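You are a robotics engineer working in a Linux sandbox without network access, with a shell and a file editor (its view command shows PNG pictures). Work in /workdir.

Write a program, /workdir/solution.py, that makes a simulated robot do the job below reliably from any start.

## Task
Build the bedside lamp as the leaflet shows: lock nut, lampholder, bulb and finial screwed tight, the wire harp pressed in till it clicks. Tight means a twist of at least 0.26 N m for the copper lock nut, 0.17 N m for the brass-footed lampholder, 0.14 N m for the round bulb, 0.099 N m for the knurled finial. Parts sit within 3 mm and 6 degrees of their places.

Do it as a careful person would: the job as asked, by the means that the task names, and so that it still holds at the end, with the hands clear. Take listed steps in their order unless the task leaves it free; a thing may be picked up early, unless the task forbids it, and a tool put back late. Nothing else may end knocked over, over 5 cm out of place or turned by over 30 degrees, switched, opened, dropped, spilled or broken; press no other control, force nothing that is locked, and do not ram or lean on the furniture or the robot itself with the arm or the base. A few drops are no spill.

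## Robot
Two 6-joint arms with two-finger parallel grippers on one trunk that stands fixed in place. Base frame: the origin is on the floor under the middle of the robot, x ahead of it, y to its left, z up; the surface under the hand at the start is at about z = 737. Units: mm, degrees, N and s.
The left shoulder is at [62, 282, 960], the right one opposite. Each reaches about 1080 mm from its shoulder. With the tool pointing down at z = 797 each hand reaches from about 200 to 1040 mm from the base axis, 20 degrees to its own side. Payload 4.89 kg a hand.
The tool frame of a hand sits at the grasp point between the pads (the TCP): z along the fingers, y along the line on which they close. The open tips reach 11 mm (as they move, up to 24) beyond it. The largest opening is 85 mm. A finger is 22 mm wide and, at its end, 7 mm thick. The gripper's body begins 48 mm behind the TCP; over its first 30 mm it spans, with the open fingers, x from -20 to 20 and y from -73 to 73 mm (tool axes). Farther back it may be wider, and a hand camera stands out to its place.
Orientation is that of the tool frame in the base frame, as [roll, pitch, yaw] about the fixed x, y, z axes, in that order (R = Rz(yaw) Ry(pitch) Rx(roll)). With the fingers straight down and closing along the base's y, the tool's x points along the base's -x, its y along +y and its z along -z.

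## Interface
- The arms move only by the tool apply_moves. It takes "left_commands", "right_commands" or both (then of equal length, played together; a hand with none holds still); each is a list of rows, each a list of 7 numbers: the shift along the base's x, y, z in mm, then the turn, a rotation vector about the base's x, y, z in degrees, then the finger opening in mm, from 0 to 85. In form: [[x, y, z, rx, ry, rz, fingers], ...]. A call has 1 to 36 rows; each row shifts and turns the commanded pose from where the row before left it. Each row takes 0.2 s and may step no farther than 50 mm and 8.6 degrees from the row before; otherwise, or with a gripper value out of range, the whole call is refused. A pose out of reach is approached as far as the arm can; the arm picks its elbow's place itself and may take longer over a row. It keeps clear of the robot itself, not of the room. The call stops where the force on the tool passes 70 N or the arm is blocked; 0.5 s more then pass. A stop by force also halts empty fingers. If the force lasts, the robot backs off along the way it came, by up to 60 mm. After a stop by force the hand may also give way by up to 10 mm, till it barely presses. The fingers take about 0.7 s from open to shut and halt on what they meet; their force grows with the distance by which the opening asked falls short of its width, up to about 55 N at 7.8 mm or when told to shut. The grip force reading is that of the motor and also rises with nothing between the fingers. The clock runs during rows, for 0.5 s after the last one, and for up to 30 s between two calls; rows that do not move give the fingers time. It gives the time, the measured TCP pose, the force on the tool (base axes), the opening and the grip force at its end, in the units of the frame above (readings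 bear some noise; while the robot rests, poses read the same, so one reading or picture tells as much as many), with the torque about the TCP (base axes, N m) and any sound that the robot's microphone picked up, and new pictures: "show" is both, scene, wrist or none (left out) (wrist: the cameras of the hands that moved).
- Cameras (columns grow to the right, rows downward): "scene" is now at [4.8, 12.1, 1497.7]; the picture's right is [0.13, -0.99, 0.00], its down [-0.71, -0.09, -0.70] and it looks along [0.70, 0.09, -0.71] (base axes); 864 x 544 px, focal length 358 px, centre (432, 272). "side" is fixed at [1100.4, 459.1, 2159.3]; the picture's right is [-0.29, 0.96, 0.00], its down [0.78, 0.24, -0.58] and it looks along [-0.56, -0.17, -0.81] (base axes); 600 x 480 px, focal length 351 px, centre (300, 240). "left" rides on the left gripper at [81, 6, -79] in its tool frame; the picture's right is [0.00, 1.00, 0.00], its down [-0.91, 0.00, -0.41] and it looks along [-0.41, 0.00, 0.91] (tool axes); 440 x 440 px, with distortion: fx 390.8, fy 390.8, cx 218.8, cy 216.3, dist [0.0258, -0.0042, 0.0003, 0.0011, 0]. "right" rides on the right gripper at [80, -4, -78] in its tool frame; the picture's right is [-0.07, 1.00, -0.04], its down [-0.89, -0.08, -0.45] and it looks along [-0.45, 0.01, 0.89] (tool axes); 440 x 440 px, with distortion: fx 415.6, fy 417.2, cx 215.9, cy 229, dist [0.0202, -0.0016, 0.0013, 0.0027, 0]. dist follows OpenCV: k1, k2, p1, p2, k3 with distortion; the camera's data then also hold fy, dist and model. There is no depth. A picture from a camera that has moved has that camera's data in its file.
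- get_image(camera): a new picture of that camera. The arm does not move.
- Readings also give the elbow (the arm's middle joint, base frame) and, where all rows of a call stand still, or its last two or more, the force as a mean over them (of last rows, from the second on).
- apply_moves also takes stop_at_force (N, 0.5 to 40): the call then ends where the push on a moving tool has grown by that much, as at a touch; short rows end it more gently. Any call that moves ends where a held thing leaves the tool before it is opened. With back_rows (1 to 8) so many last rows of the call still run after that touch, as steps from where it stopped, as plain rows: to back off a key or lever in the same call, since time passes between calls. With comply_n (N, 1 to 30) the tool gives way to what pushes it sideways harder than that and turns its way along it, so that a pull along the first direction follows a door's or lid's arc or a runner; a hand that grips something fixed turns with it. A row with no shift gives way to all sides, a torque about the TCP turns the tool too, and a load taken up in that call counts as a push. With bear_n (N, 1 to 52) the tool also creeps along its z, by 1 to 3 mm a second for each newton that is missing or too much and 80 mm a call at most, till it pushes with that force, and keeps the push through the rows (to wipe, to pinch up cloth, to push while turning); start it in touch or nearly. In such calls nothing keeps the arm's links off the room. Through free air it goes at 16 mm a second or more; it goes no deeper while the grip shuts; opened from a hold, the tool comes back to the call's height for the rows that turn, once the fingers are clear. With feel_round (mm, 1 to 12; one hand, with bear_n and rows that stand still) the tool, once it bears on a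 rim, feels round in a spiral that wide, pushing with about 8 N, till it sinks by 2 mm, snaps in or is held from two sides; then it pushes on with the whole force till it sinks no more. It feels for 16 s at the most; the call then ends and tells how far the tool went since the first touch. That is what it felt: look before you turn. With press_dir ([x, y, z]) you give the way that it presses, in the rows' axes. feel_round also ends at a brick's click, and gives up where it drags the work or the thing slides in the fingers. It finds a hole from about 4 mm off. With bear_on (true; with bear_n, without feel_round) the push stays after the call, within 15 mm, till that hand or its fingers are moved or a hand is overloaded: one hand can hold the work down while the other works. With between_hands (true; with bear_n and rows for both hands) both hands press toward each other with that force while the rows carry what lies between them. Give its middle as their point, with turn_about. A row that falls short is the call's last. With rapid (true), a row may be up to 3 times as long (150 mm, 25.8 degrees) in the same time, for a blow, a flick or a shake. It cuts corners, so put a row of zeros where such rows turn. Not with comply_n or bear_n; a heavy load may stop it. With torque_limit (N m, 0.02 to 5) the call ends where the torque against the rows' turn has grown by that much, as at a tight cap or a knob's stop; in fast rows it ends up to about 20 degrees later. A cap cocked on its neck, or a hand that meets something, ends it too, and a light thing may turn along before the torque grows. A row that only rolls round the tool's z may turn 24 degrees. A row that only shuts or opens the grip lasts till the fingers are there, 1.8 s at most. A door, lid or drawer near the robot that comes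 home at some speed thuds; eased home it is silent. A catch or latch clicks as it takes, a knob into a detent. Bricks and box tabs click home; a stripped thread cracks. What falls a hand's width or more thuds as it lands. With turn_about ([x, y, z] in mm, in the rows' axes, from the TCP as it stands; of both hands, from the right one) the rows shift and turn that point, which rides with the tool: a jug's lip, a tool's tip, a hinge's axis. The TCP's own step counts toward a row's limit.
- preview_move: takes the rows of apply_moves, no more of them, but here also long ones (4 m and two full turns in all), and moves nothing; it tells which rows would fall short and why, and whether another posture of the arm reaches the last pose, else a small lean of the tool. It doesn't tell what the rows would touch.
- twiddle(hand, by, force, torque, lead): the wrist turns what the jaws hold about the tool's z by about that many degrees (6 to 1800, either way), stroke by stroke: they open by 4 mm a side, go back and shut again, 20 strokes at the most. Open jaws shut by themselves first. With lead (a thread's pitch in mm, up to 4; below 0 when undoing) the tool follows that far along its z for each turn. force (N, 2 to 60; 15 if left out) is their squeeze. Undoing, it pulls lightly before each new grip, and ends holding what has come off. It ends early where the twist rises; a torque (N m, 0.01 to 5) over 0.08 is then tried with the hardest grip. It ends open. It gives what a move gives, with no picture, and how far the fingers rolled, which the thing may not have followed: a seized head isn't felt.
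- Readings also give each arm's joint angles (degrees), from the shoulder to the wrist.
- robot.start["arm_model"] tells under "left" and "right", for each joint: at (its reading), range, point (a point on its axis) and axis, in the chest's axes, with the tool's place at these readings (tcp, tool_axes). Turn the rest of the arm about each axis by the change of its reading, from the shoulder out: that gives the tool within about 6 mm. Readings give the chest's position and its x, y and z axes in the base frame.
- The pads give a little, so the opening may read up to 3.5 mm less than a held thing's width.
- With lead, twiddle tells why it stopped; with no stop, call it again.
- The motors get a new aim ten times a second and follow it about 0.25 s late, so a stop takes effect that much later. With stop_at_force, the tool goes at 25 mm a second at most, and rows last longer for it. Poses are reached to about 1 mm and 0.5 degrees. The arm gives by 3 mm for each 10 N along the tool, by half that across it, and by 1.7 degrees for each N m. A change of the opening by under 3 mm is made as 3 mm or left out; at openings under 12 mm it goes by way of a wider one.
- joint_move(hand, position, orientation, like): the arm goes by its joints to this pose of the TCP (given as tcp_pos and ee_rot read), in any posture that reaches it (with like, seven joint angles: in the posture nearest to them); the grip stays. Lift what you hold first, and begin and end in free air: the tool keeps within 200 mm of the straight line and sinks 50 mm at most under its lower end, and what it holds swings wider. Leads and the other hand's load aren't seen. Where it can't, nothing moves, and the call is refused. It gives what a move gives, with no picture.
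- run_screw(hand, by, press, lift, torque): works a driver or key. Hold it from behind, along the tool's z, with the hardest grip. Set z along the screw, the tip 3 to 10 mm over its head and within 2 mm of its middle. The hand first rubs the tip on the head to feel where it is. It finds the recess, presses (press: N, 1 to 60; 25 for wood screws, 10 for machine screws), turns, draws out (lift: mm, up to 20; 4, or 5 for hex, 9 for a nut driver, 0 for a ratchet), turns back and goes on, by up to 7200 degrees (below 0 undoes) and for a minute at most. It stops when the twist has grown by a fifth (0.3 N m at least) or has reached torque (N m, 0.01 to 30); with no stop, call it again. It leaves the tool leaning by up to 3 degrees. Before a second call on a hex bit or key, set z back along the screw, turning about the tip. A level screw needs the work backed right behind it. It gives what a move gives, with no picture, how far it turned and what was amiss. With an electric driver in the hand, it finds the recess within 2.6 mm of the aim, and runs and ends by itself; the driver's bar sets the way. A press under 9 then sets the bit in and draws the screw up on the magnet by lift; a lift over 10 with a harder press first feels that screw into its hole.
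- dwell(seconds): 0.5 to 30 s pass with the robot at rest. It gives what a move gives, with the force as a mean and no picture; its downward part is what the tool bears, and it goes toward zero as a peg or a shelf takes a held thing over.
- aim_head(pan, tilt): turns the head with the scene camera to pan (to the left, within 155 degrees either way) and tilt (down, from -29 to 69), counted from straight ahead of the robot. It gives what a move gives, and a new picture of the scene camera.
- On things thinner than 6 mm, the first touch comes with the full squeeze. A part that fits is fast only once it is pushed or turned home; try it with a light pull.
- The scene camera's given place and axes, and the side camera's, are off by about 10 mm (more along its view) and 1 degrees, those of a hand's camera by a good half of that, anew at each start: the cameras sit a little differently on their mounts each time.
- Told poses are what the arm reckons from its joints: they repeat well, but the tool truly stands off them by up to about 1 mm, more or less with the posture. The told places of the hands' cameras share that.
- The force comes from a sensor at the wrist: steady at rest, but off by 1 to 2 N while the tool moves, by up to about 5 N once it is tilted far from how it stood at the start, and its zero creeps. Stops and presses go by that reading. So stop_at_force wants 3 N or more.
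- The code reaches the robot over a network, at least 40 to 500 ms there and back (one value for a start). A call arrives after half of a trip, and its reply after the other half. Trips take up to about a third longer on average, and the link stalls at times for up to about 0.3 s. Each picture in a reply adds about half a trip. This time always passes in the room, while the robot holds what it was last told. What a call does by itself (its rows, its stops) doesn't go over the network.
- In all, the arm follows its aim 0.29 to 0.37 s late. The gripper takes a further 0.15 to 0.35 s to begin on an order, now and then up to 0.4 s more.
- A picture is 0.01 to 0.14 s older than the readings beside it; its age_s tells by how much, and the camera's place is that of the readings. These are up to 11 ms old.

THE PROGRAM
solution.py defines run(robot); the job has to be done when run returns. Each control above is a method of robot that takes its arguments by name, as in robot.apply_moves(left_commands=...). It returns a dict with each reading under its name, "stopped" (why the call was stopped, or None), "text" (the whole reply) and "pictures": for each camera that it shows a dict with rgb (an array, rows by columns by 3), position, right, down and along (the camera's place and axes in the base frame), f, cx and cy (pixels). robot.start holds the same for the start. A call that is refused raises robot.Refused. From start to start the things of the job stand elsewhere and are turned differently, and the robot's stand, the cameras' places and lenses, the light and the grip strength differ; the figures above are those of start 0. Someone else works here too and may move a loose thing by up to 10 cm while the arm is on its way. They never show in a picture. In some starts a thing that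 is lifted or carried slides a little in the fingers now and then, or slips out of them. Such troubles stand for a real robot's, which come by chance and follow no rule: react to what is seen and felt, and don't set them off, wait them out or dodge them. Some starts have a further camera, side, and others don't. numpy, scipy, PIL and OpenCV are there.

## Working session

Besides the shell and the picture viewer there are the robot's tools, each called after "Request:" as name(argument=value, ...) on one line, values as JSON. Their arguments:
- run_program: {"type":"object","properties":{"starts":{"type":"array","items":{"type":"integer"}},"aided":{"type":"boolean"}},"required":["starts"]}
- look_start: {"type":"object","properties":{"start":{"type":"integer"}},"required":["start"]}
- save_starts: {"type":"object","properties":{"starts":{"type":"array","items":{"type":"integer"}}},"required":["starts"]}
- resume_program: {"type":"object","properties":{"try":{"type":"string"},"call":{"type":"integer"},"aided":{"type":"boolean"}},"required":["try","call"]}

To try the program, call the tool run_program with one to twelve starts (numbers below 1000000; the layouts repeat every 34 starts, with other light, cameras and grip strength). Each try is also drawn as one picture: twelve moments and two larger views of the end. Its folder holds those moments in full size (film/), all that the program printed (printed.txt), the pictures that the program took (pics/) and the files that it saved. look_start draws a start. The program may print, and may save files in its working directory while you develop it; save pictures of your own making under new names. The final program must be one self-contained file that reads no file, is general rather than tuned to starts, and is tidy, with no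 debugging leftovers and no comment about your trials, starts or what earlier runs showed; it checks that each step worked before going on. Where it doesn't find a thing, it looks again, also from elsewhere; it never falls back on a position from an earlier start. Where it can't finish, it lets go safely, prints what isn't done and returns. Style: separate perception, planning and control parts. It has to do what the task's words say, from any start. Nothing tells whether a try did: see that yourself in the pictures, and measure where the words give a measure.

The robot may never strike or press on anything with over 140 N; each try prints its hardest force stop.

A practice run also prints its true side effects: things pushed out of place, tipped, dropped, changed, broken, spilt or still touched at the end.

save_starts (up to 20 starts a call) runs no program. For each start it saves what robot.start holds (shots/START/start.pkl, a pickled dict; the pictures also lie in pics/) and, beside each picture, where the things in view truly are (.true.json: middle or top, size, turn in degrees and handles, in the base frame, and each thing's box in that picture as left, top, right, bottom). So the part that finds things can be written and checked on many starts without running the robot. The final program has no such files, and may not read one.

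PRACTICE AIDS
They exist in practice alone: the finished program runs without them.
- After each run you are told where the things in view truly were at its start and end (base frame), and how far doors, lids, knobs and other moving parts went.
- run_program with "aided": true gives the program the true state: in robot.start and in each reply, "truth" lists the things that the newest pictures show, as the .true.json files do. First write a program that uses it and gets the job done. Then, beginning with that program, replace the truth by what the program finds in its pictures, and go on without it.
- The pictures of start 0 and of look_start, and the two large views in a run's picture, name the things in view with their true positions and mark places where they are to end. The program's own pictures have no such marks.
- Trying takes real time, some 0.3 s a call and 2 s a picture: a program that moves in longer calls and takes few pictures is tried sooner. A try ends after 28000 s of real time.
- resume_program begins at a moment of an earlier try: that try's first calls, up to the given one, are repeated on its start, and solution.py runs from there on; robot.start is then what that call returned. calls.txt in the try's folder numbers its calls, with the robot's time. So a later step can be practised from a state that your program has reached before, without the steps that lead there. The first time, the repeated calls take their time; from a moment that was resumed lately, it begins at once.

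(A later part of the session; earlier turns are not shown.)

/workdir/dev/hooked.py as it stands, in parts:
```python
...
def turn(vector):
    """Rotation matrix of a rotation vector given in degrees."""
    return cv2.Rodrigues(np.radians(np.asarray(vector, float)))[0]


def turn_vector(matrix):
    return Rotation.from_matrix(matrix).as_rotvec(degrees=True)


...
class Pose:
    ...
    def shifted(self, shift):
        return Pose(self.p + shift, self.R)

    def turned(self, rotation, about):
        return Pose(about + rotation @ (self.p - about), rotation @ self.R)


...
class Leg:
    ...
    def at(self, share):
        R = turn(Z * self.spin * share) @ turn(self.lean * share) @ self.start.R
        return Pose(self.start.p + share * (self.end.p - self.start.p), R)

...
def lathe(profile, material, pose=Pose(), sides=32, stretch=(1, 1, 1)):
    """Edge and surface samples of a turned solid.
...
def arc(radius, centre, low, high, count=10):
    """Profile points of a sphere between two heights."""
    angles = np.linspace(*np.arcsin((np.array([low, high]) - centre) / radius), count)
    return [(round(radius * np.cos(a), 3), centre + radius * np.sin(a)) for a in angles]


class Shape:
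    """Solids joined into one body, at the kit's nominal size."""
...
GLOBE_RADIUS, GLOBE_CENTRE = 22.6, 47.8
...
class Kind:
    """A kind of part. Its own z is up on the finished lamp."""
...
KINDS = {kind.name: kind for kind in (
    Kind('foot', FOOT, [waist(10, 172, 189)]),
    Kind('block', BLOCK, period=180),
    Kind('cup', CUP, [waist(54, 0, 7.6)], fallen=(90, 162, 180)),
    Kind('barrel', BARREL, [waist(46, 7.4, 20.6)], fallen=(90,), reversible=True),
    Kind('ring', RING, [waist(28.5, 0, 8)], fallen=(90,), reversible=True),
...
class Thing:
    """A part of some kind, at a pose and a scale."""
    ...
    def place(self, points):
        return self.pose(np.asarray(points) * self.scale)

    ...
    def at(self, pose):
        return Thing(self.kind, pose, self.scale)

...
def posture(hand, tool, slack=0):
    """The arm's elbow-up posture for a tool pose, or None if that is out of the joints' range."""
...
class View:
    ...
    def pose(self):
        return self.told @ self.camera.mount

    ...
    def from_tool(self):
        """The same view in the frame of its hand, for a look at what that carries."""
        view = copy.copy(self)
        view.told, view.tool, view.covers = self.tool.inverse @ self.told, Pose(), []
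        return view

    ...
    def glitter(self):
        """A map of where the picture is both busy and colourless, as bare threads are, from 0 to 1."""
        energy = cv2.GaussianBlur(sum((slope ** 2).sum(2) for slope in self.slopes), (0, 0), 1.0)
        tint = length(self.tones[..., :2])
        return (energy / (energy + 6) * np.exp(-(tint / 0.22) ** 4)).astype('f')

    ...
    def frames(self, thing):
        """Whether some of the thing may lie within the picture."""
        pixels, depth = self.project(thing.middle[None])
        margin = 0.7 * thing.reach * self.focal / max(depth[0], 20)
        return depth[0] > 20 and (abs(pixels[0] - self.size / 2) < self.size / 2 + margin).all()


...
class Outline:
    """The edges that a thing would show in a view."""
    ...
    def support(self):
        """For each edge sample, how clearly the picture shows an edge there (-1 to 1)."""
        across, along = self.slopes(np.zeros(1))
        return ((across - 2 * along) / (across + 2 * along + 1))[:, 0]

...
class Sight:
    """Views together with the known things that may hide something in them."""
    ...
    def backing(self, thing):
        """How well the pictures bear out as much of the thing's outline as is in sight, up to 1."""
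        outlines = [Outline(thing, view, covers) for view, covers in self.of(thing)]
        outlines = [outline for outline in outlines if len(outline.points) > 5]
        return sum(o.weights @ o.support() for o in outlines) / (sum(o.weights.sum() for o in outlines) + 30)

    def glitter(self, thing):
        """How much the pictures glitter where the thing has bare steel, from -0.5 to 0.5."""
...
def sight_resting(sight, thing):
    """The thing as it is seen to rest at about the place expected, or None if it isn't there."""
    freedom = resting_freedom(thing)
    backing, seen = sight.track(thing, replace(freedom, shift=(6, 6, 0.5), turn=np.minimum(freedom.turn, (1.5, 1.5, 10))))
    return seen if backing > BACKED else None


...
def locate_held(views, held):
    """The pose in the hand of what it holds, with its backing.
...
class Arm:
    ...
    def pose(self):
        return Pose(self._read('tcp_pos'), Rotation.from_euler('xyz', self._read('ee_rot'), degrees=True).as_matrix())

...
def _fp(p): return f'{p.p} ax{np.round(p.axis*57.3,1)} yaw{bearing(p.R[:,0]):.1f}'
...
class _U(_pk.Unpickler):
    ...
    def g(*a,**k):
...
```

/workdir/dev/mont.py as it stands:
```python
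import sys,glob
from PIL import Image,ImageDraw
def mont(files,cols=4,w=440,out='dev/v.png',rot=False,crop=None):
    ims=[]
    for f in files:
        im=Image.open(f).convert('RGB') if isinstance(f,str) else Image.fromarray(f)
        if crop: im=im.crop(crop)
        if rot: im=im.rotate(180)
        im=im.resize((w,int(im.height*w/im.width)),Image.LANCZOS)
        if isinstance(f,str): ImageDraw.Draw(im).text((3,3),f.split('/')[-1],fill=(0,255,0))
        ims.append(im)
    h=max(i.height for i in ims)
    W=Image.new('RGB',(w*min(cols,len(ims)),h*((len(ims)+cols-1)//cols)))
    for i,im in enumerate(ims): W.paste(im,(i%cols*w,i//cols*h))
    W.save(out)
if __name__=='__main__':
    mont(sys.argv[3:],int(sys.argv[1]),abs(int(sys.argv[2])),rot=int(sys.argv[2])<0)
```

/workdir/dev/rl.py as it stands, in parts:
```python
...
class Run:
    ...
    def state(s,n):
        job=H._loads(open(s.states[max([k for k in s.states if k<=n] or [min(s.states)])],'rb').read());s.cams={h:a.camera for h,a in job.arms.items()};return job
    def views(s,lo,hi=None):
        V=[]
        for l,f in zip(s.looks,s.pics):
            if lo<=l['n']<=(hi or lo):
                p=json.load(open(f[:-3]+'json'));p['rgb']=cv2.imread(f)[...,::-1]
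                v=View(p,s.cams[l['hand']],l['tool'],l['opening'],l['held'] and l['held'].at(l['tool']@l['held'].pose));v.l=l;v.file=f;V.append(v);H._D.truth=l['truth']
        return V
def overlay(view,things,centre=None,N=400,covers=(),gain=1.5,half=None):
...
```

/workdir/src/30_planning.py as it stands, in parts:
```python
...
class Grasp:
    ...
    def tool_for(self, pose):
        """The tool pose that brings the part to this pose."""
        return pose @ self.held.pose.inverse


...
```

View /workdir/runs/023_start53/film.png

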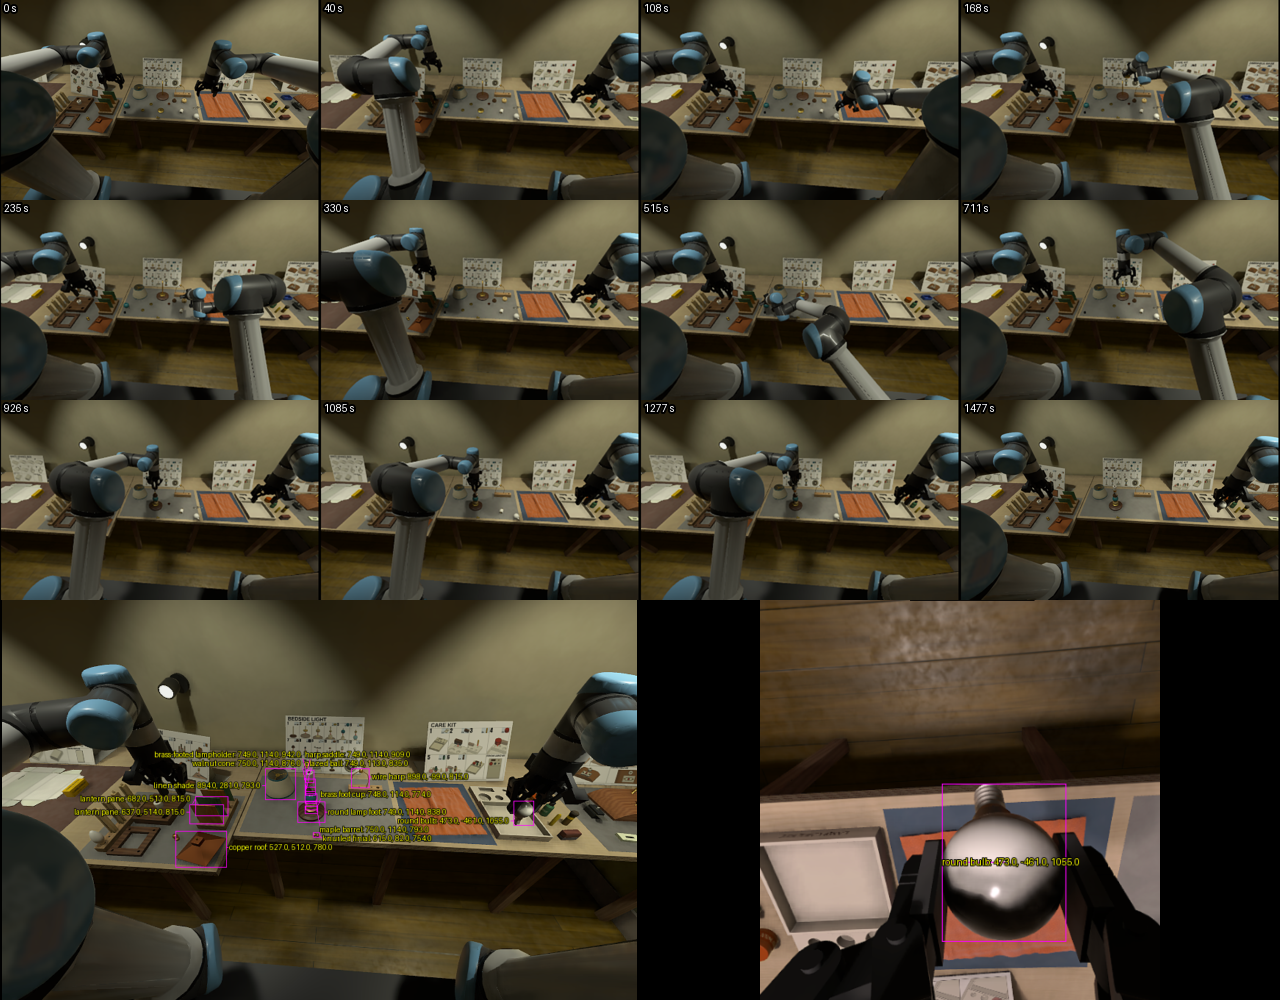

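```bash
cd /workdir; cat > /tmp/a.py <<'E'
from rl import *
R=Run('023_start53');job=R.state(660);sc=job.scene
V=R.views(660,662);ims=[]
for v in V:
    held=v.l['held'];w=v.from_tool()
    ims.append(v.rgb.copy())
    b,f=locate_held(V,held)
    print(Sight([w]).backing(held),Sight([w]).backing(f),Sight([w]).glitter(held),Sight([w]).glitter(f))
    ims.append(overlay(w,[held,f],N=440,half=60))
mont(ims,4,440)
for p,R_ in ((np.array([645.6,-213.6,801.7]),None),):
    j=R.state(700);g=j.arms['right'].grasp;t=g.tool_for(g.thing.pose).shifted(Z*30);print(H._fp(t),posture('right',t,180).joints)
E
dev/py /tmp/a.py; sed -n 1,330p src/30_planning.py
```

```text
0.2865137581942971 0.37487343724606853 -0.21986685304373896 -0.1690589217805571
0.337813944603873 0.4436108196121597 -0.2342622705635158 -0.20970466940535232
[ 645.07 -213.22  801.66] ax[-49.4 -21.3 -19.6] yaw-149.6 [ 11.41  78.23  21.85  30.48 101.22  -6.56]


# ======================================================================================
# Planning
# ======================================================================================

FINGER_ROOM = 11  # by how much the fingers open beyond a part's width
HOVER = 45  # how far above a grasp the hand stops to look
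WORKING_REACH = 765  # from a shoulder, within which a hand can point straight down over the whole lamp
ROLL_LIMIT = 165  # how far the wrist is rolled either way


def parking(hand):
    return Pose(shoulder(hand) + [420, 40 * SIDES[hand], 130], tool_axes(0))


def nearer_hand(point):
    return min(SIDES, key=lambda hand: length(point - shoulder(hand)))


def other_hand(hand):
    return next(name for name in SIDES if name != hand)


def reach_of(spots):
    """Distances of spots from the nearer and from the farther shoulder."""
    return np.sort([length(spots[..., :2] - shoulder(hand)[:2]) for hand in SIDES], axis=0)


def gap_between(spheres, others):
    return (cdist(spheres[:, :3], others[:, :3]) - spheres[:, 3:] - others[:, 3]).min()


class Terrain:
    """A height map of the table. A hand that is clear of it can also come and go straight up."""

    CELL, ORIGIN, SIZE = 2.0, np.array([350.0, -650.0]), np.array([500, 750])
    MARGINS = (2, 4, 8, 14, 22, LINK_RADIUS + 6)  # the grades of clearance, and the one for the arm's links
    ROOMY = 3  # the grade wanted on the way

    def __init__(self, scene, *without):
        self.table, self.waiting_arm = scene.table, scene.waiting_arm
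        heights = np.full(self.SIZE, -1e3, 'f') if scene.surroundings is None else scene.surroundings.copy()
        for thing in scene.things(*without):
            np.maximum.at(heights, self.cells(thing.points), thing.points[:, 2].astype('f'))
        maps = []
        for inner, margin in zip((0, *self.MARGINS), self.MARGINS):
            size = 2 * round((margin - inner) / self.CELL) + 1
            heights = cv2.dilate(heights, cv2.getStructuringElement(cv2.MORPH_ELLIPSE, (size, size)))
            maps.append(heights + margin - 1.5)
        self.maps = np.dstack(maps)

    @classmethod
    def around(cls, bench):
        """The heights that are kept free for the neighbours' things."""
        spots = np.indices(cls.SIZE).transpose(1, 2, 0) * cls.CELL + cls.ORIGIN
        heights = neighbours_height(*((spots - bench.p[:2]) @ bench.R[:2, :2]).transpose(2, 0, 1))
        return np.where(heights > 0, heights + bench.p[2], -1e3).astype('f')

    def cells(self, points):
        return tuple(np.clip(((points[:, :2] - self.ORIGIN) / self.CELL).astype(int), 0, self.SIZE - 1).T)

    @cached_property
    def _distances(self):
        return cv2.distanceTransform((self.maps[..., 0] < 0).astype(np.uint8), cv2.DIST_L2, 5) * self.CELL

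    def room(self, spots):
        """The distance from each spot to the nearest thing."""
        return self._distances[self.cells(spots)]

    def grade(self, points):
        """How many of the margins all these points keep."""
        return (self.maps[self.cells(points)] < points[:, 2:]).all(0).sum()

    def clearance(self, stance, opening):
        """The grade of an arm's clearance; 0 if it touches."""
        fingers, body = stance.tool(finger_points(round(opening))), stance.tool(HAND_POINTS)
        lowest = min(fingers[:, 2].min(), body[:, 2].min() - 2.5, stance.links[:, 2].min() - self.MARGINS[-1])
        if lowest < self.table or self.grade(stance.links) < len(self.MARGINS):
            return 0
        return max(min(self.grade(fingers), self.grade(body) - 1), 0)

    def crowding(self, stance, outline):
        """How often the arm's links and these points of its hand come within the narrow margins."""
        points = stance.tool(outline)
        crowded = self.maps[self.cells(points)][:, :self.ROOMY] > points[:, 2:]
        return crowded.sum() + (points[:, 2] < self.table + 5).sum() + len(self.MARGINS) - self.grade(stance.links)

    def cost(self, hand, tool, opening, rise=HOVER + 10):
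        """How awkward it is to work at this pose and to come to it from above; infinite if it can't be done."""
        stance = posture(hand, tool)
        above = stance and posture(hand, tool.shifted(Z * rise))
        grade = above and self.clearance(stance, opening)
        if not grade or (self.waiting_arm and gap_between(above.spheres, self.waiting_arm.spheres) < 50):
            return np.inf
        joints = np.array([stance.joints, above.joints])
        spare = np.minimum(joints - JOINT_RANGE[:, 0], JOINT_RANGE[:, 1] - joints).min(0)
        return (40, 18, 7, 2, 0)[grade - 1] + np.maximum(14 - spare, 0).sum() + 0.02 * abs(stance.joints[5])


def way_points(hand, start, goal, table):
    """Poses by which a way from the start to the goal may lead."""
    poses = [parking(hand).shifted([90, -SIDES[hand] * inward, rise]) for inward, rise in ((50, 0), (220, 70))]
    for pose, other in ((start, goal), (goal, start)):
        poses += [pose.shifted(Z * rise) for rise in (20, 45, 80, 120, 160, 200, 250, 320, 390)
                  if pose.p[2] + rise < table + 500]
        inward = unit((shoulder(hand) * [1, 0.3, 1] - pose.p) * [1, 1, 0])
        poses += [Pose(np.r_[(pose.p + inward * back)[:2], table + height], axes)
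                  for back, height in ((-60, 260), (25, 150), (70, 220), (70, 350), (140, 280), (200, 400))
                  for axes in (pose.R, tool_axes(tool_yaw(pose)))]
        poses.append(Pose(np.r_[(pose.p + other.p)[:2] / 2, max(pose.p[2], other.p[2])], pose.R))
    return [pose for pose in poses if posture(hand, pose)]


def plan_route(terrain, hand, start, goal, opening, load, other_arm, roomy=True):
    """The legs of a short way between two poses that keeps clear of everything, or None.

    The load is given in the tool's frame, the other arm as spheres. Where it can, the way also keeps
    above parts that may have been moved unseen.
    """
    cargo = load.points[::max(1, len(load.points) // 500)] if load else np.zeros((1, 3))
    outline = np.vstack([cargo, finger_points(round(opening)), HAND_POINTS])

    def clear(stance):
        carried = stance.tool(cargo)
        grade = min(terrain.clearance(stance, opening), terrain.grade(carried) - 1)
        return grade >= terrain.ROOMY and carried[:, 2].min() > terrain.table + 70

    def squeezes_through(leg, stances):
        """Whether the leg is cramped only while it draws away from the start or nears the goal."""
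        crowding = np.array([terrain.crowding(stance, outline) for stance in stances])
        widest = crowding.argmin()
        leaving, arriving = np.diff(crowding[:widest + 1]), np.diff(crowding[widest:])
        return (crowding[widest] == 0 and (leaving <= 0).all() and (arriving >= 0).all()
                and (crowding[-1] == 0 or Leg(leg.end, goal).plumb))

    def passable(leg):
        stances = []
        for share in np.linspace(0, 1, int(leg.steps(14, 6) * (1 if roomy else 2)) + 2):
            stance = posture(hand, leg.at(share), slack=3)
            if not stance or (stances and abs(stance.joints - stances[-1].joints).max() > 60):
                return False
            if gap_between(stance.spheres, other_arm) < (0 if leg.plumb else 15):
                return False
            if roomy and not leg.plumb and not clear(stance):
                return False
            stances.append(stance)
        return roomy or leg.plumb or squeezes_through(leg, stances)

    def connect(a, b):
        direct = Leg(a, b)
        other_way_round = [] if direct.plumb else [Leg(a, b, direct.spin - np.copysign(360, direct.spin))]
        return next(filter(passable, [direct, *other_way_round]), None)

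    def effort(i, j):
        return Leg(nodes[i], nodes[j]).steps(1, 0.2) + 0.2 * length(nodes[i].p - nodes[j].p)

    nodes = [start, goal, *way_points(hand, start, goal, terrain.table)]
    ways = {0: []}
    remaining = [effort(i, 1) for i in range(len(nodes))]
    queue = [(effort(0, j) + remaining[j], 0, j) for j in range(1, len(nodes))]
    heapq.heapify(queue)
    while queue and 1 not in ways:
        total, i, j = heapq.heappop(queue)
        leg = j not in ways and connect(nodes[i], nodes[j])
        if leg:
            ways[j] = ways[i] + [leg]
            for k in set(range(len(nodes))) - set(ways):
                heapq.heappush(queue, (total - remaining[j] + 60 + effort(j, k) + remaining[k], j, k))
    if roomy and 1 not in ways:
        return plan_route(terrain, hand, start, goal, opening, load, other_arm, roomy=False)
    return ways.get(1)


@dataclass
class Grasp:
    """A way to take a part: where the tool closes, and how the part then lies in the tool's frame."""
    hand: str
    thing: Thing
    hold: Hold
    tool: Pose
    held: Thing
    skew: float = 0  # by how much the closing fingers turn the part
    cost: float = 0

    @property
    def width(self):
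        return self.hold.width * self.thing.scale

    @property
    def opening(self):
        skew, off_middle = np.radians(self.skew), abs(self.held.place(self.hold.ends.mean(0))[0])
        askew = self.width / np.cos(skew) + 2 * (PAD_HALF + off_middle) * np.tan(skew)
        return min(askew + FINGER_ROOM, 3 * self.thing.reach + FINGER_ROOM, WIDE_OPEN)

    @property
    def lean(self):
        """The angle between the hand and the part's axis."""
        return angle_between(self.held.pose.axis, -Z)

    @property
    def nudges(self):
        """Whether it is only good for turning the part to a better heading."""
        return self.skew > 8

    def tool_for(self, pose):
        """The tool pose that brings the part to this pose."""
        return pose @ self.held.pose.inverse


@dataclass
class Move:
    """A grasp, and where to set the part down if it can't go straight on the lamp."""
    grasp: Grasp
    goal: Pose = None


PAD_ACROSS, PAD_DEPTHS = np.arange(-10, 10.1, 1), np.arange(1, 20, 0.5)
PAD_SPOTS = np.array([(x, 0, -depth) for x in PAD_ACROSS for depth in PAD_DEPTHS])


def place_pads(thing, hold, axes, table):
    """The tool pose that lays most of the hold well inside the pads, and how firm that is (0 to 1).

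    The pads stay off the table and off the rest of the part, and above its underside so that it can be set down.
    """
    centre, half = thing.place(hold.ends.mean(0)), hold.width * thing.scale / 2
    contact = PAD_SPOTS[:, None] + (thing.place(np.linspace(*hold.ends, 9)) - centre) @ axes
    firmness = np.sqrt(np.clip(np.minimum(PAD_HALF - abs(contact[..., 0]), -contact[..., 2]) / 6, 0, 1)).mean(1)
    outside = half + FINGER_ROOM / 2 + PAD_THICK
    corners = np.array([(x, y, 0) for x in (-PAD_HALF, PAD_HALF) for y in (-outside, outside)])
    corners = centre + (corners - PAD_SPOTS[:, None]) @ axes.T
    underside = -2.5 if thing.kind.perches and thing.lying else 1.3
    allowed = (corners[..., 2].min(1) > table + 1.3) & (((corners - thing.pose.p) @ thing.pose.axis).min(1) > underside)
    x, y, z = ((thing.points[length(thing.points - centre) < outside + 25] - centre) @ axes).T
    swept = (abs(y) > half + 2) & (abs(y) < outside + 7)
    under_pad = abs(x[swept] + PAD_ACROSS[:, None]) < PAD_HALF + 1.5
    allowed &= (PAD_DEPTHS < np.where(under_pad, z[swept], 99).min(1, initial=99)[:, None] - 1.3).ravel()
    best = np.argmax((firmness - 0.003 * length(PAD_SPOTS)) * allowed)
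    return Pose(centre - axes @ (PAD_SPOTS[best] + Z * fingertip(2 * half)), axes), firmness[best] * allowed[best]


def make_grasp(hand, thing, hold, axes, table, most_skew=90):
    """The grasp with the hand in these axes, or None if the pads get no good hold."""
    start, end = thing.place(hold.ends)
    squared = end - start - axes[:, 1] * (axes[:, 1] @ (end - start))
    skew = angle_between(end - start, squared) if length(squared) > 1 else 90
    sphere = thing.kind.rolls and thing.lying
    if skew > (60 if sphere else most_skew):
        return None
    settled = thing if sphere else thing.at(thing.pose.turned(swing(end - start, squared), (start + end) / 2))
    tool, firmness = place_pads(settled, hold, axes, table)
    held = thing.at(tool.inverse @ settled.pose)
    behind_fingers = held.place(Z * hold.ends[0, 2])[0] < -15
    cost = hold.cost + 60 * (1 - firmness) + 50 * abs(axes[2, 1]) + 0.4 * skew + 30 * behind_fingers
    return Grasp(hand, thing, hold, tool, held, 0 if sphere else skew, cost) if firmness > 0.3 else None


def regrasp(grasp, thing, table):
    """The same grasp on the part as it has been seen since, or None."""
    if thing.pose.axis @ grasp.thing.pose.axis < 0:
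        thing = thing.flipped()
    column = 2 if thing.lying else 0
    spin = bearing(thing.pose.R[:, column]) - bearing(grasp.thing.pose.R[:, column])
    return make_grasp(grasp.hand, thing, grasp.hold, turn(Z * spin) @ grasp.tool.R, table)


def lies_over(upper, lower):
    """Whether lifting the lower thing would lift or push the upper one."""
    if length(upper.middle - lower.middle) > upper.reach + lower.reach or upper.middle[2] < lower.middle[2]:
        return False
    a, b = upper.points[::len(upper.points) // 600 + 1], lower.points[::len(lower.points) // 2000 + 1]
    return ((cdist(a[:, :2], b[:, :2]) < 1.5) & (a[:, 2:] > b[:, 2] + 3)).any(1).mean() > 0.04


def plan_grasps(scene, thing, hands=tuple(SIDES), cramped=False):
    """The best grasp for each hand and each way the part can lie in it, the best first.

    Only for a part that is hemmed in are hands tried that close askew.
    """
    if any(lies_over(other, thing) for other in scene.loose if other is not thing):
        return []
    terrain, best = Terrain(scene, thing), {}
    askew = cramped and thing.lying
    yaws = bearing(thing.pose.R[:, 2 if thing.lying else 0]) + np.arange(0, 360, 7.5 if cramped else 15)
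    for yaw, tilt, side in itertools.product(yaws, range(-60, 56, 5), (0, -10, 10, -20, 20) if askew else (0,)):
        axes = turn(heading(yaw) * side) @ tool_axes(yaw, tilt)
        reaching = [hand for hand in hands if posture(hand, Pose(thing.handle - 20 * axes[:, 2], axes), slack=15)]
        for hold in thing.kind.holds if reaching else ():
            grasp = make_grasp(None, thing, hold, axes, scene.table, 46 if askew and not side else 8)
            for hand in reaching if grasp else ():
                lie = np.round(grasp.held.pose.R[:, 0 if thing.kind.period else 2:] * 12)
                key = (hand, hold, grasp.nudges, *lie.ravel())
                cost = grasp.cost + terrain.cost(hand, grasp.tool, grasp.opening)
                cost += 60 * sum(Leg(tool, grasp.tool).steps(15, 25) < 1 for tool in scene.fumbled)
                if cost < (best[key].cost if key in best else np.inf):
                    best[key] = replace(grasp, hand=hand, cost=cost)
    grasps = sorted(best.values(), key=lambda grasp: grasp.cost)
    if not grasps and not cramped:
        return plan_grasps(scene, thing, hands, cramped=True)
    return [grasp for grasp in grasps if not grasp.nudges] or grasps[:1]


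def saddle_heading(scene):
    """The heading of the saddle at which the hand that brings the harp can lean in the harp's plane."""
    return bearing(scene.lamp.pose.p - shoulder(nearer_hand(scene.block.middle)) * [1, 0.7, 1])


def plan_seating(scene, terrain, step, grasp):
    """The best heading of the part on the lamp, with its cost."""
    kind = step.kind
    rise = (scene.lamp.shape.height - step.landing) * scene.scale + 25
    options = []
    for yaw in {'harp': (0, 180), 'shade': range(30, 360, 60)}.get(kind.name, range(0, 360, 15)):
        pose = scene.on_lamp(kind, step.landing, yaw).pose
        tool = grasp.tool_for(pose)
        cost = terrain.cost(grasp.hand, tool.shifted(Z * 2), grasp.width + FINGER_ROOM, rise)
        if kind.name == 'saddle':
            cost += 0.4 * abs(wrap(bearing(pose.R[:, 0]) - saddle_heading(scene), 180))
        if kind.perches and cost < np.inf:
            cost += 5 * max(wound(grasp.hand, tool) - 40, 0)
        options.append((cost, yaw))
    return min(options)


def wound(hand, tool):
    """How far the wrist is rolled in the sense that tightens."""
    return -SIDES[hand] * posture(hand, tool, slack=180).joints[5]
```

View /workdir/dev/v.png

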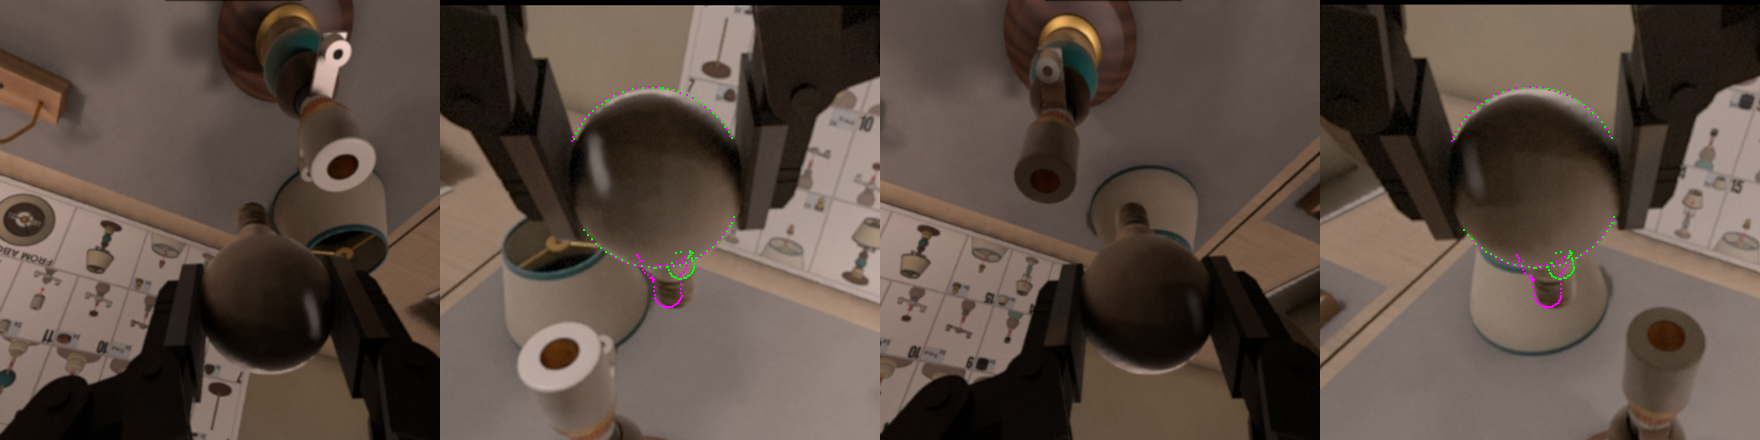

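```bash
cd /workdir; cat /tmp/sv.txt; grep -h -A1 "track bulb" runs/023_start{44,46,55}/log.txt runs/022*/log.txt | grep -B1 sight_load | cut -c1-130; cat > /tmp/a.py <<'E'
from rl import *
R=Run('023_start53');job=R.state(660);sc=job.scene
V=R.views(660,662);ims=[]
held=V[0].l['held'];W=[v.from_tool() for v in V];S=Sight(W)
res=[]
for a in range(-8,9,1):
  for b in range(-16,9,2):
    t=held.at(held.pose.turned(turn(X*a)@turn(Y*b),held.handle));O=[Outline(t,w) for w in W];res.append((sum(o.weights@o.support() for o in O),S.backing(t),a,b,t))
res.sort(key=first,reverse=True)
for r in res[:6]: print(r[:4])
for w in W:
    ims.append(overlay(w,[],held.place(Z*12),N=440,half=22,gain=2))
    ims.append(overlay(w,[res[0][4]],held.place(Z*12),N=440,half=22,gain=2))
mont(ims,4,440)
E
dev/py /tmp/a.py
```

```text
015_start1 32s doubtful [] missing [] bad []
015_start2 33s doubtful ['saddle', 'finial'] missing [] bad []
015_start4 29s doubtful [] missing [] bad []
015_start3 33s doubtful [] missing [] bad ['sleeve:-1']
462 1136 < track bulb backing 0.35 hue 0.72 moved[-0.5 -0.1 1.5] turned[5.4 -7.5 0.7] (0.2s)
462 1136 < sight_load bulb mid[701.8 219.3 1010.6] tilt7.6 dir-56 ERR[0.8 -0.7 0.6] Ttilt1 Tyaw37.0 (0.2s)
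--
474 1152 < track bulb backing 0.39 hue 0.60 moved[0.6 -0.1 0.2] turned[1 -0.5 -0.5] (0.2s)
474 1152 < sight_load bulb mid[672.8 83 1005.9] tilt1.1 dir113 ERR[0.8 -0 -0.1] Ttilt2 Tyaw-145.0 (0.2s)
--
864 1971 < track bulb backing 0.78 hue 0.85 moved[-0.1 0.4 1.2] turned[-0.5 -2.8 -0.6] (0.0s)
864 1971 < sight_load bulb mid[694.2 147.5 1020.8] tilt2.9 dir-152 ERR[1.2 0.5 -0.2] Ttilt5 Tyaw-45.0 (0.0s)
--
799 1541 < track bulb backing 0.74 hue 0.84 moved[-0.4 -1.4 0.5] turned[-1 -1.2 0.8] (0.1s)
799 1541 < sight_load bulb mid[761.1 -119.2 1000.2] tilt1.4 dir-115 ERR[0.1 -0.2 0.2] Ttilt2 Tyaw-10.0 (0.1s)
(np.float64(396.7204855782056), np.float64(0.37410862457152955), 5, 2)
(np.float64(388.11103747541256), np.float64(0.36222136834321744), 4, 2)
(np.float64(381.6271658714407), np.float64(0.3792534120711795), 5, 0)
(np.float64(379.72062108615967), np.float64(0.36128483524598903), 6, 2)
(np.float64(379.5337382503426), np.float64(0.3547520872411378), 3, 2)
(np.float64(378.8262937791445), np.float64(0.3471625647217466), 5, 4)
```

View /workdir/dev/v.png

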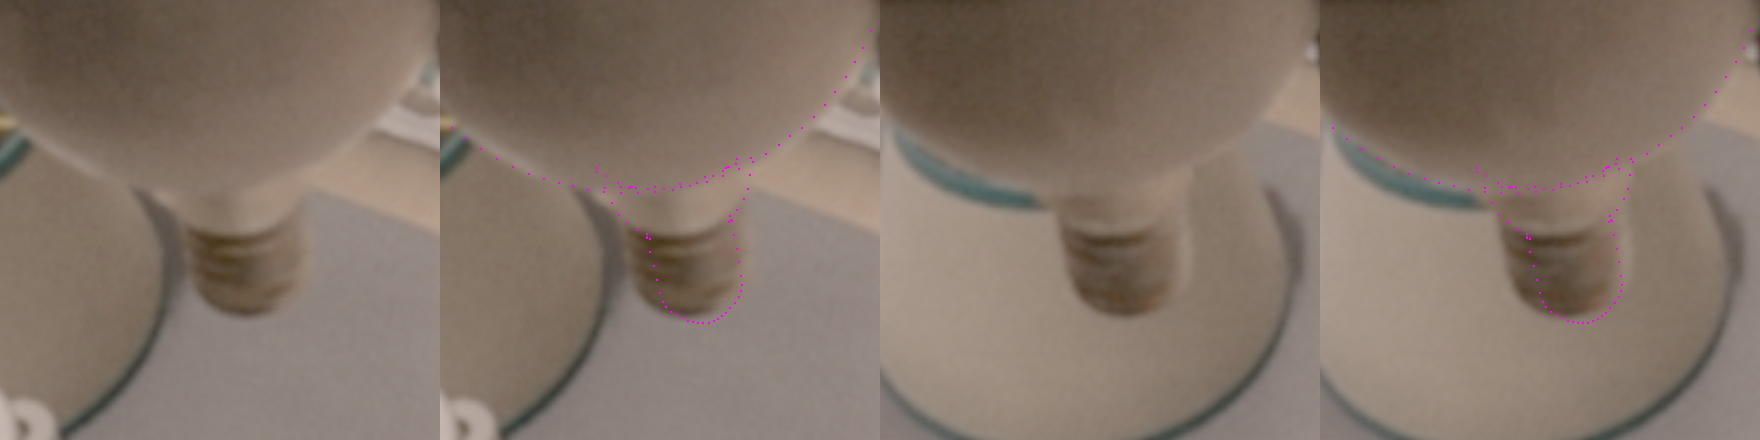

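```bash
cd /workdir; cat > /tmp/a.py <<'E'
from rl import *
NEW=Kind('bulb',Shape(lathe([(0, 0), (3.2, 0), (6.1, 3), (6.1, 15), (7.1, 18), (8.1, 24.8, 'white'),*arc(GLOBE_RADIUS, GLOBE_CENTRE, 28.5, 70, 13), (0, 70.4)], 'steel')),KINDS['bulb'].holds,rolls=(1,))
ims=[]
for run,n in (('023_start55',864),('023_start44',462),('023_start46',474),('022_start43',799)):
    R=Run(run);job=R.state(n);V=R.views(n-2,n);held=V[0].l['held'];h2=Thing(NEW,held.pose,held.scale)
    b,f=locate_held(V,held);b2,f2=locate_held(V,h2);print(run,b,b2,turn_vector(f2.pose.R@held.pose.R.T))
    ims.append(overlay(V[1].from_tool(),[f2],held.place(Z*12),N=400,half=22,gain=1.6))
for run,lo,hi in (('023_start53',654,654),('023_start44',450,460),('023_start46',462,472),('023_start55',852,862)):
    R=Run(run);job=R.state(lo);th=[t for t in job.scene.loose if t.kind.name=='bulb'][0];V=[v for v in R.views(lo,hi) if not v.l['held'] and v.frames(th)][-1:]
    f2=sight_resting(Sight(V),Thing(NEW,th.pose,th.scale));f=sight_resting(Sight(V),th);print(Sight(V).backing(f),Sight(V).backing(f2))
    ims.append(overlay(V[0],[f2],f2.place(Z*14),N=400,half=22,gain=1.6))
mont(ims,4,400)
E
dev/py /tmp/a.py
```

```text
023_start55 0.7789503977054656 0.7789503977054656 [-0.46 -2.85 -0.59]
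023_start44 0.3535967280567189 0.3827591983842303 [0.44 0.35 0.1 ]
023_start46 0.3870798132973224 0.44331546967643376 [-2.34 -1.04 -0.65]
022_start43 0.005107709810210743 0.005107709810210743 [-3.61 -8.25  3.17]
0.6735716474699754 0.6594253372008575
0.6266610345471092 0.6208693171214988
0.6372063535283565 0.655501657318773
0.6163085883961239 0.6163085883961239
```

View /workdir/dev/v.png

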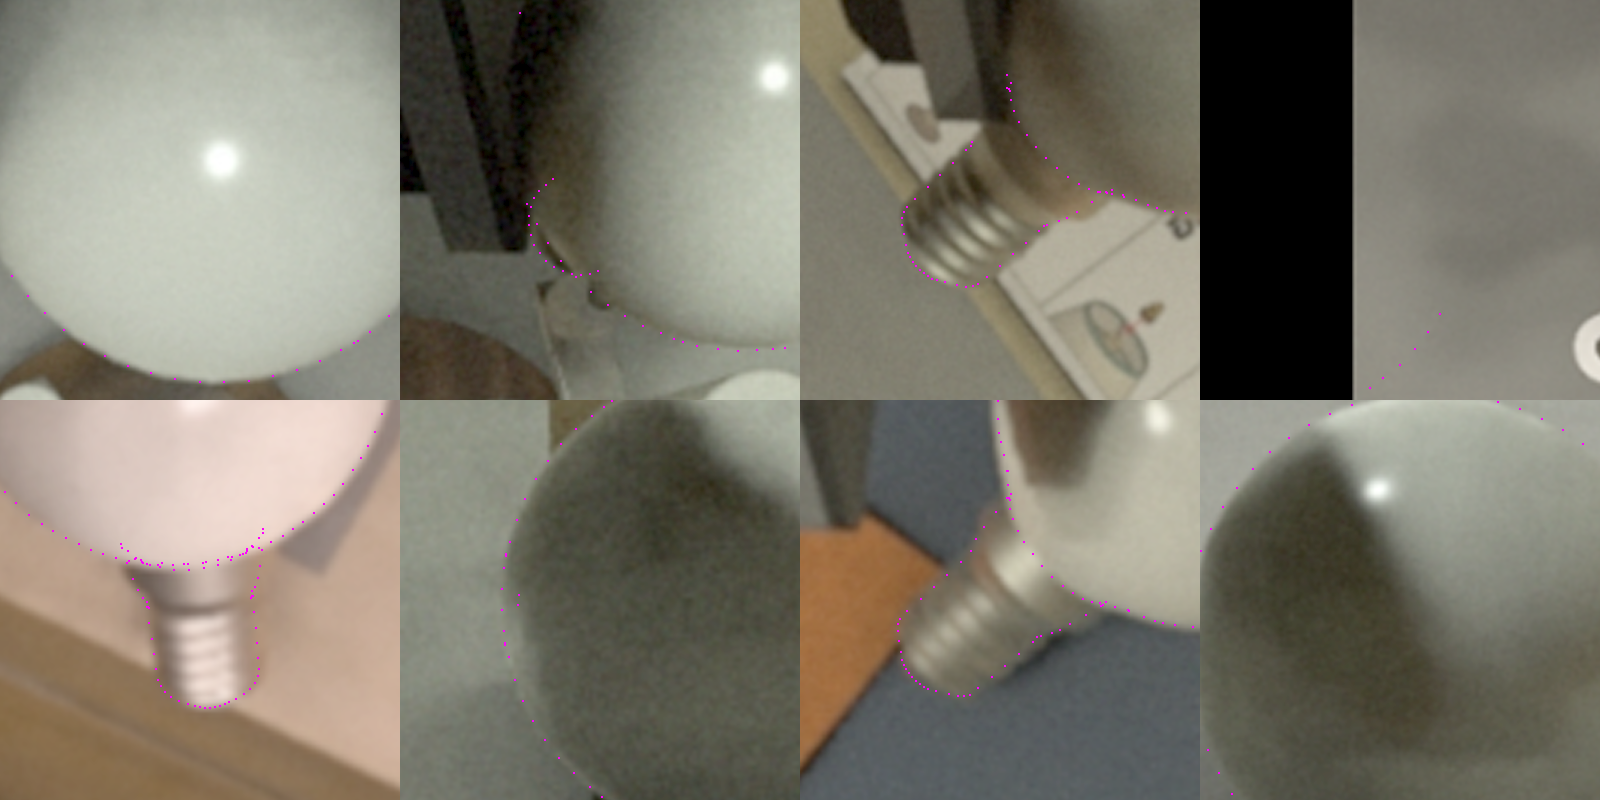

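```bash
cd /workdir; sed -n 331,552p src/30_planning.py; cat /tmp/sv.txt | wc -l
```

```text
def plan_mounting(scene, step, grasps):
    """The best of the grasps with which the part can go straight on the lamp, or None."""
    terrain = Terrain(scene, grasps[0].thing)
    least, best = np.inf, None
    for grasp in grasps:
        if grasp.cost < least and grasp.lean < step.kind.most_lean:
            cost = grasp.cost + plan_seating(scene, terrain, step, grasp)[0] + 0.1 * grasp.lean
            least, best = min((least, best), (cost, Move(grasp)), key=first)
    return best


def table_spots(scene, inset):
    """A grid of spots that lie so far inside the mat."""
    lines = [np.arange(low + inset, high - inset, 10.0) for low, high in MAT.T]
    return scene.bench(list(itertools.product(*lines, [0])))


def free_spots(scene, terrain, hand, radius, count=8):
    """Roomy spots off the lamp's way that this hand and the one nearer to the lamp can reach; the best first."""
    spots = table_spots(scene, 45)
    lane = np.linspace(scene.lamp.pose.p, scene.lamp.pose.p if scene.site is None else scene.site, 16)
    room = np.minimum(terrain.room(spots), cdist(spots, lane).min(1) - FOOT_RADIUS) - radius
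    builder = nearer_hand(lane[-1])
    to_builder = length((spots - shoulder(builder))[:, :2])
    merit = (np.minimum(room, 70) - 0.6 * np.maximum(to_builder - 840, 0)
             - 0.15 * np.maximum(reach_of(spots)[1] - 880, 0) - 0.8 * np.maximum(190 - length(spots - lane[-1]), 0))

    def trouble(name, spot):
        return min(75, *(terrain.cost(name, Pose(spot + Z * 26, tool_axes(yaw)), 35) for yaw in range(0, 360, 60)))

    chosen = []
    for i in sorted(np.flatnonzero(room > 12), key=lambda k: -merit[k]):
        if all(length(spots[i] - other) > 40 for _, other in chosen):
            chosen.append((trouble(builder, spots[i]) + 2 * trouble(hand, spots[i]) - merit[i], spots[i]))
    return [spot for _, spot in sorted(chosen, key=first)[:count]]


def plan_set_down(terrain, spots, grasp, axes):
    """Poses in which the part can be set down tilted as in these axes, with their costs, the best first."""
    options = []
    for yaw in range(0, 360, 20):
        pose = grasp.held.at(Pose(R=turn(Z * yaw) @ axes)).resting(np.zeros(3)).pose
        for rank, spot in enumerate(spots):
            cost = terrain.cost(grasp.hand, grasp.tool_for(pose.shifted(spot + Z * 2)), grasp.width + FINGER_ROOM)
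            options.append((cost + 2 * rank + 0.01 * abs(wrap(yaw)), pose.shifted(spot)))
    return sorted((option for option in options if option[0] < np.inf), key=first)


def plan_turning(scene, grasps):
    """A move that leaves the part nearer to upright, or None.

    A lying part is stood up, leaning so little that it rocks upright; an inverted one is laid on its side.
    """
    thing = grasps[0].thing
    terrain = Terrain(scene, thing)
    spots = {hand: free_spots(scene, terrain, hand, thing.reach, 5) for hand in SIDES}
    least, best = np.inf, None
    for tilt, grasp in itertools.product((0, 8, 16, 24) if thing.tilt < 135 else (85,), grasps):
        up = grasp.held.pose.axis
        own = grasp.cost + (tilt if thing.tilt < 135 else 0)
        if own < least and abs(up[1]) < 0.2 and tilt < grasp.lean < tilt + 76:
            axes = swing(turn(unit(np.cross(up, -Z)) * tilt) @ up, Z) @ grasp.held.pose.R
            for cost, goal in plan_set_down(terrain, spots[grasp.hand], grasp, axes)[:1]:
                least, best = min((least, best), (own + cost, Move(grasp, goal)), key=first)
    return best


def plan_shifting(scene, grasps, suits=lambda scene, part: True):
    """A move that takes the part, lying as it does, to a free spot and a heading that suit, or None."""
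    if grasps and grasps[0].nudges:
        return Move(grasps[0])
    for hand in dict.fromkeys(grasp.hand for grasp in grasps):
        for grasp in [grasp for grasp in grasps if grasp.hand == hand][:2]:
            thing, tried = grasp.thing, []
            terrain = Terrain(scene, thing)
            spots = free_spots(scene, terrain, hand, length(thing.footprint[:, 0] - thing.middle[:2]).max())
            for _, goal in plan_set_down(terrain, spots, grasp, thing.pose.R):
                if len(tried) < 8 and all(length(goal.p - other.p) > 90 or (
                        thing.lying and angle_between(goal.axis, other.axis) > 50) for other in tried):
                    tried.append(goal)
                    after, part = copy.copy(scene), thing.at(goal)
                    after.swap(thing, part)
                    if suits(after, part):
                        return Move(grasp, goal)
    return None


def plan_part(scene, step, thing):
    """The next move that brings a part nearer to its place on the lamp, or None."""
    def progress(state, grasps):
        if not grasps or grasps[0].nudges:
            return None
        return plan_mounting(state, step, grasps) or (plan_turning(state, grasps) if thing.tilt > 40 else None)

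    grasps = plan_grasps(scene, thing)
    return progress(scene, grasps) or plan_shifting(
        scene, grasps, lambda state, part: progress(state, plan_grasps(state, part)))


def plan_harp_aside(scene, harp, thing):
    """How one hand can hold the harp out of the way while the other fetches a part from beside it.

    Gives the harp's move and the part's, or None.
    """
    without = copy.copy(scene)
    without.swap(harp, None)
    terrain = Terrain(without)
    for hand in sorted(SIDES, key=lambda name: length(thing.middle - shoulder(name))):
        helper = other_hand(hand)
        without.waiting_arm = None
        if not plan_grasps(without, thing, [hand]):
            continue
        spots = sorted(free_spots(without, terrain, helper, 10, 20), key=lambda spot: -SIDES[helper] * spot[1])
        for grasp in plan_grasps(scene, harp, [helper])[:2]:
            for _, goal in plan_set_down(terrain, [spot + Z * 6 for spot in spots[:6]], grasp, harp.pose.R)[:12:3]:
                without.waiting_arm = posture(helper, grasp.tool_for(goal), slack=5)
                waiting = copy.copy(without)
                waiting.swap(None, harp.at(goal))
                move = plan_shifting(waiting, plan_grasps(waiting, thing, [hand]))
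                if move:
                    return Move(grasp, goal), move
    return None


def neighbours(scene, thing):
    """The parts that may be in the way of a hand that takes this one, the nearest first."""
    gaps = [(length(other.middle - thing.middle) - other.reach, other) for other in scene.loose if other is not thing]
    return [other for gap, other in sorted(gaps, key=first) if gap < 110]


def shut_in(scene, step):
    """The parts by the lamp that no hand could take once this step's part is on it."""
    near = [thing for thing in scene.loose if thing.kind.name not in (step.kind.name, 'harp')
            and length(level(thing.middle - scene.lamp.pose.p)) < 190]
    if not near or step.seat < 160:
        return []
    after = copy.copy(scene)
    axes = scene.lamp.pose.R if scene.lamp.kind.period else turn(Z * saddle_heading(scene))
    after.lamp, after.loose = scene.lamp_with(step.kind, step.seat, axes), []
    return [thing for thing in near if sum(not grasp.nudges for grasp in plan_grasps(after, thing)) < 3]


def plan_site(scene):
    """A spot for the lamp within a hand's working reach, and the parts that are in the way; or None, []."""
    lamp, radius = scene.lamp, FOOT_RADIUS * scene.scale
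    parts = [thing for thing in scene.loose if thing.kind.name != 'harp']
    fixtures = Terrain(scene, lamp, *parts)
    spots = table_spots(scene, radius + 5) if scene.site is None else scene.site[None]
    options = [(np.inf, None, [])]
    for spot, near, far in zip(spots, *reach_of(spots)):
        lane = np.linspace(lamp.pose.p, spot, 24)
        room = fixtures.room(lane) - radius
        if near < WORKING_REACH - 8 and far < 960 and room[-1] > 25 and room.min() > min(6, room[0] - 2):
            gaps = {part: cdist(lane[:, :2], part.footprint[:, 0]).min(1) - radius for part in parts}
            in_way = [part for part, gap in gaps.items() if gap.min() < min(8, gap[0] - 1)
                      or gap[-1] < (65 if part.lying or part.kind.perches or part.kind.name == 'saddle' else 28)]
            cost = 0.4 * max(far - 850, 0) + 0.1 * length(spot - lamp.pose.p) + 0.5 * max(60 - room[-1], 0)
            options.append((cost + sum(25 + part.reach for part in in_way), spot, in_way))
    return min(options, key=first)[1:]


def plan_sliding(scene, site):
    """The grasp on the lamp's rod with which it can be taken straight to the site, or None."""
    terrain, way = Terrain(scene, scene.lamp), (site - scene.lamp.pose.p) * [1, 1, 0]
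    options = [(grasp.cost + 0.2 * grasp.lean + max(terrain.cost(grasp.hand, grasp.tool.shifted(way * share), grasp.opening)
                                                    for share in (0.25, 0.5, 0.75, 1)), grasp)
               for grasp in plan_grasps(scene, scene.lamp)]
    return min([(np.inf, None), *options], key=first)[1]


def plan_screwing(scene, part):
    """The grasp from straight above with which a part on the lamp is turned, with the wrist rolled to its middle."""
    hand = nearer_hand(part.middle)
    axes = tool_axes(wound(hand, Pose(part.handle + Z * 15, tool_axes(0))))
    return make_grasp(hand, part, part.kind.holds[0], axes, scene.table)


def plan_sightings(scene, grasp, part):
    """Two poses, to either side, from which the hand that holds the part over the lamp sees the lamp's top."""
    top = scene.lamp.place(Z * scene.lamp.shape.height)
    over = grasp.tool_for(Pose(top + Z * 25, part.pose.R))
    ahead, aside = heading(tool_yaw(over)), heading(tool_yaw(over) + 90)
    poses = []
    for side in (-1, 1):
        options = [(angle_between(pose.inverse(top) - HAND_CAMERA, HAND_GAZE) - 0.6 * across + 0.1 * abs(along), pose)
                   for across, along in itertools.product((42, 25, 0), (-25, 0, 25, 50))
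                   for pose in [over.shifted(aside * side * across + ahead * along)] if posture(grasp.hand, pose)]
        poses.append(min(options, key=first, default=(0, over))[1])
    return poses


def plan_looks(scene, target, distance, tilts, count):
    """Viewpoints of one hand on a target that lie well apart, as (hand, poses)."""
    terrain, hand = Terrain(scene), nearer_hand(target)
    chosen = []
    for more, tilt, yaw in itertools.product((0, 70, 140), tilts, (0, -35, 35, -70, 70)):
        axes = tool_axes(bearing(target - shoulder(hand)) + yaw, tilt)
        pose = Pose(target - axes @ (HAND_CAMERA + (distance + more) * HAND_GAZE), axes)
        stance = pose.p[2] > scene.table + 110 and posture(hand, pose)
        apart = all(length(pose(HAND_CAMERA) - other(HAND_CAMERA)) > 70 for other in chosen)
        if stance and apart and len(chosen) < count and terrain.clearance(stance, WIDE_OPEN) > terrain.ROOMY:
            chosen.append(pose)
    return hand, chosen


def survey_poses(hand, height):
    """Two rows of poses that look down on the hand's half of the table, then three that look across it."""
    side = SIDES[hand]
    rows = [(680, 50, -20, -9), (690, 195, 10, -10), (690, 345, -10, -10),
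            (825, 345, -15, 0), (810, 195, 10, 0), (770, 65, -15, 3),
            (790, 290, -45, 25), (715, 40, 0, 30), (740, -30, 32, 18)]
    poses = []
    for x, y, yaw, tilt in rows:
        pose = Pose((x + 15 * side * (y < 100), 85 + side * y, height), tool_axes(side * yaw, tilt))
        poses += [nearer for back in range(0, 120, 15) for nearer in [pose.shifted(-X * back)] if posture(hand, nearer)][:1]
    return poses


def search_spots(scene):
    """Spots all over the kit's part of the bench."""
    lines = [np.linspace(low + 70, high - 100, count) for (low, high), count in zip(OWN_BENCH.T, (3, 5))]
    return scene.bench([(x, y, 0) for y in lines[1] for x in lines[0]])
6
```

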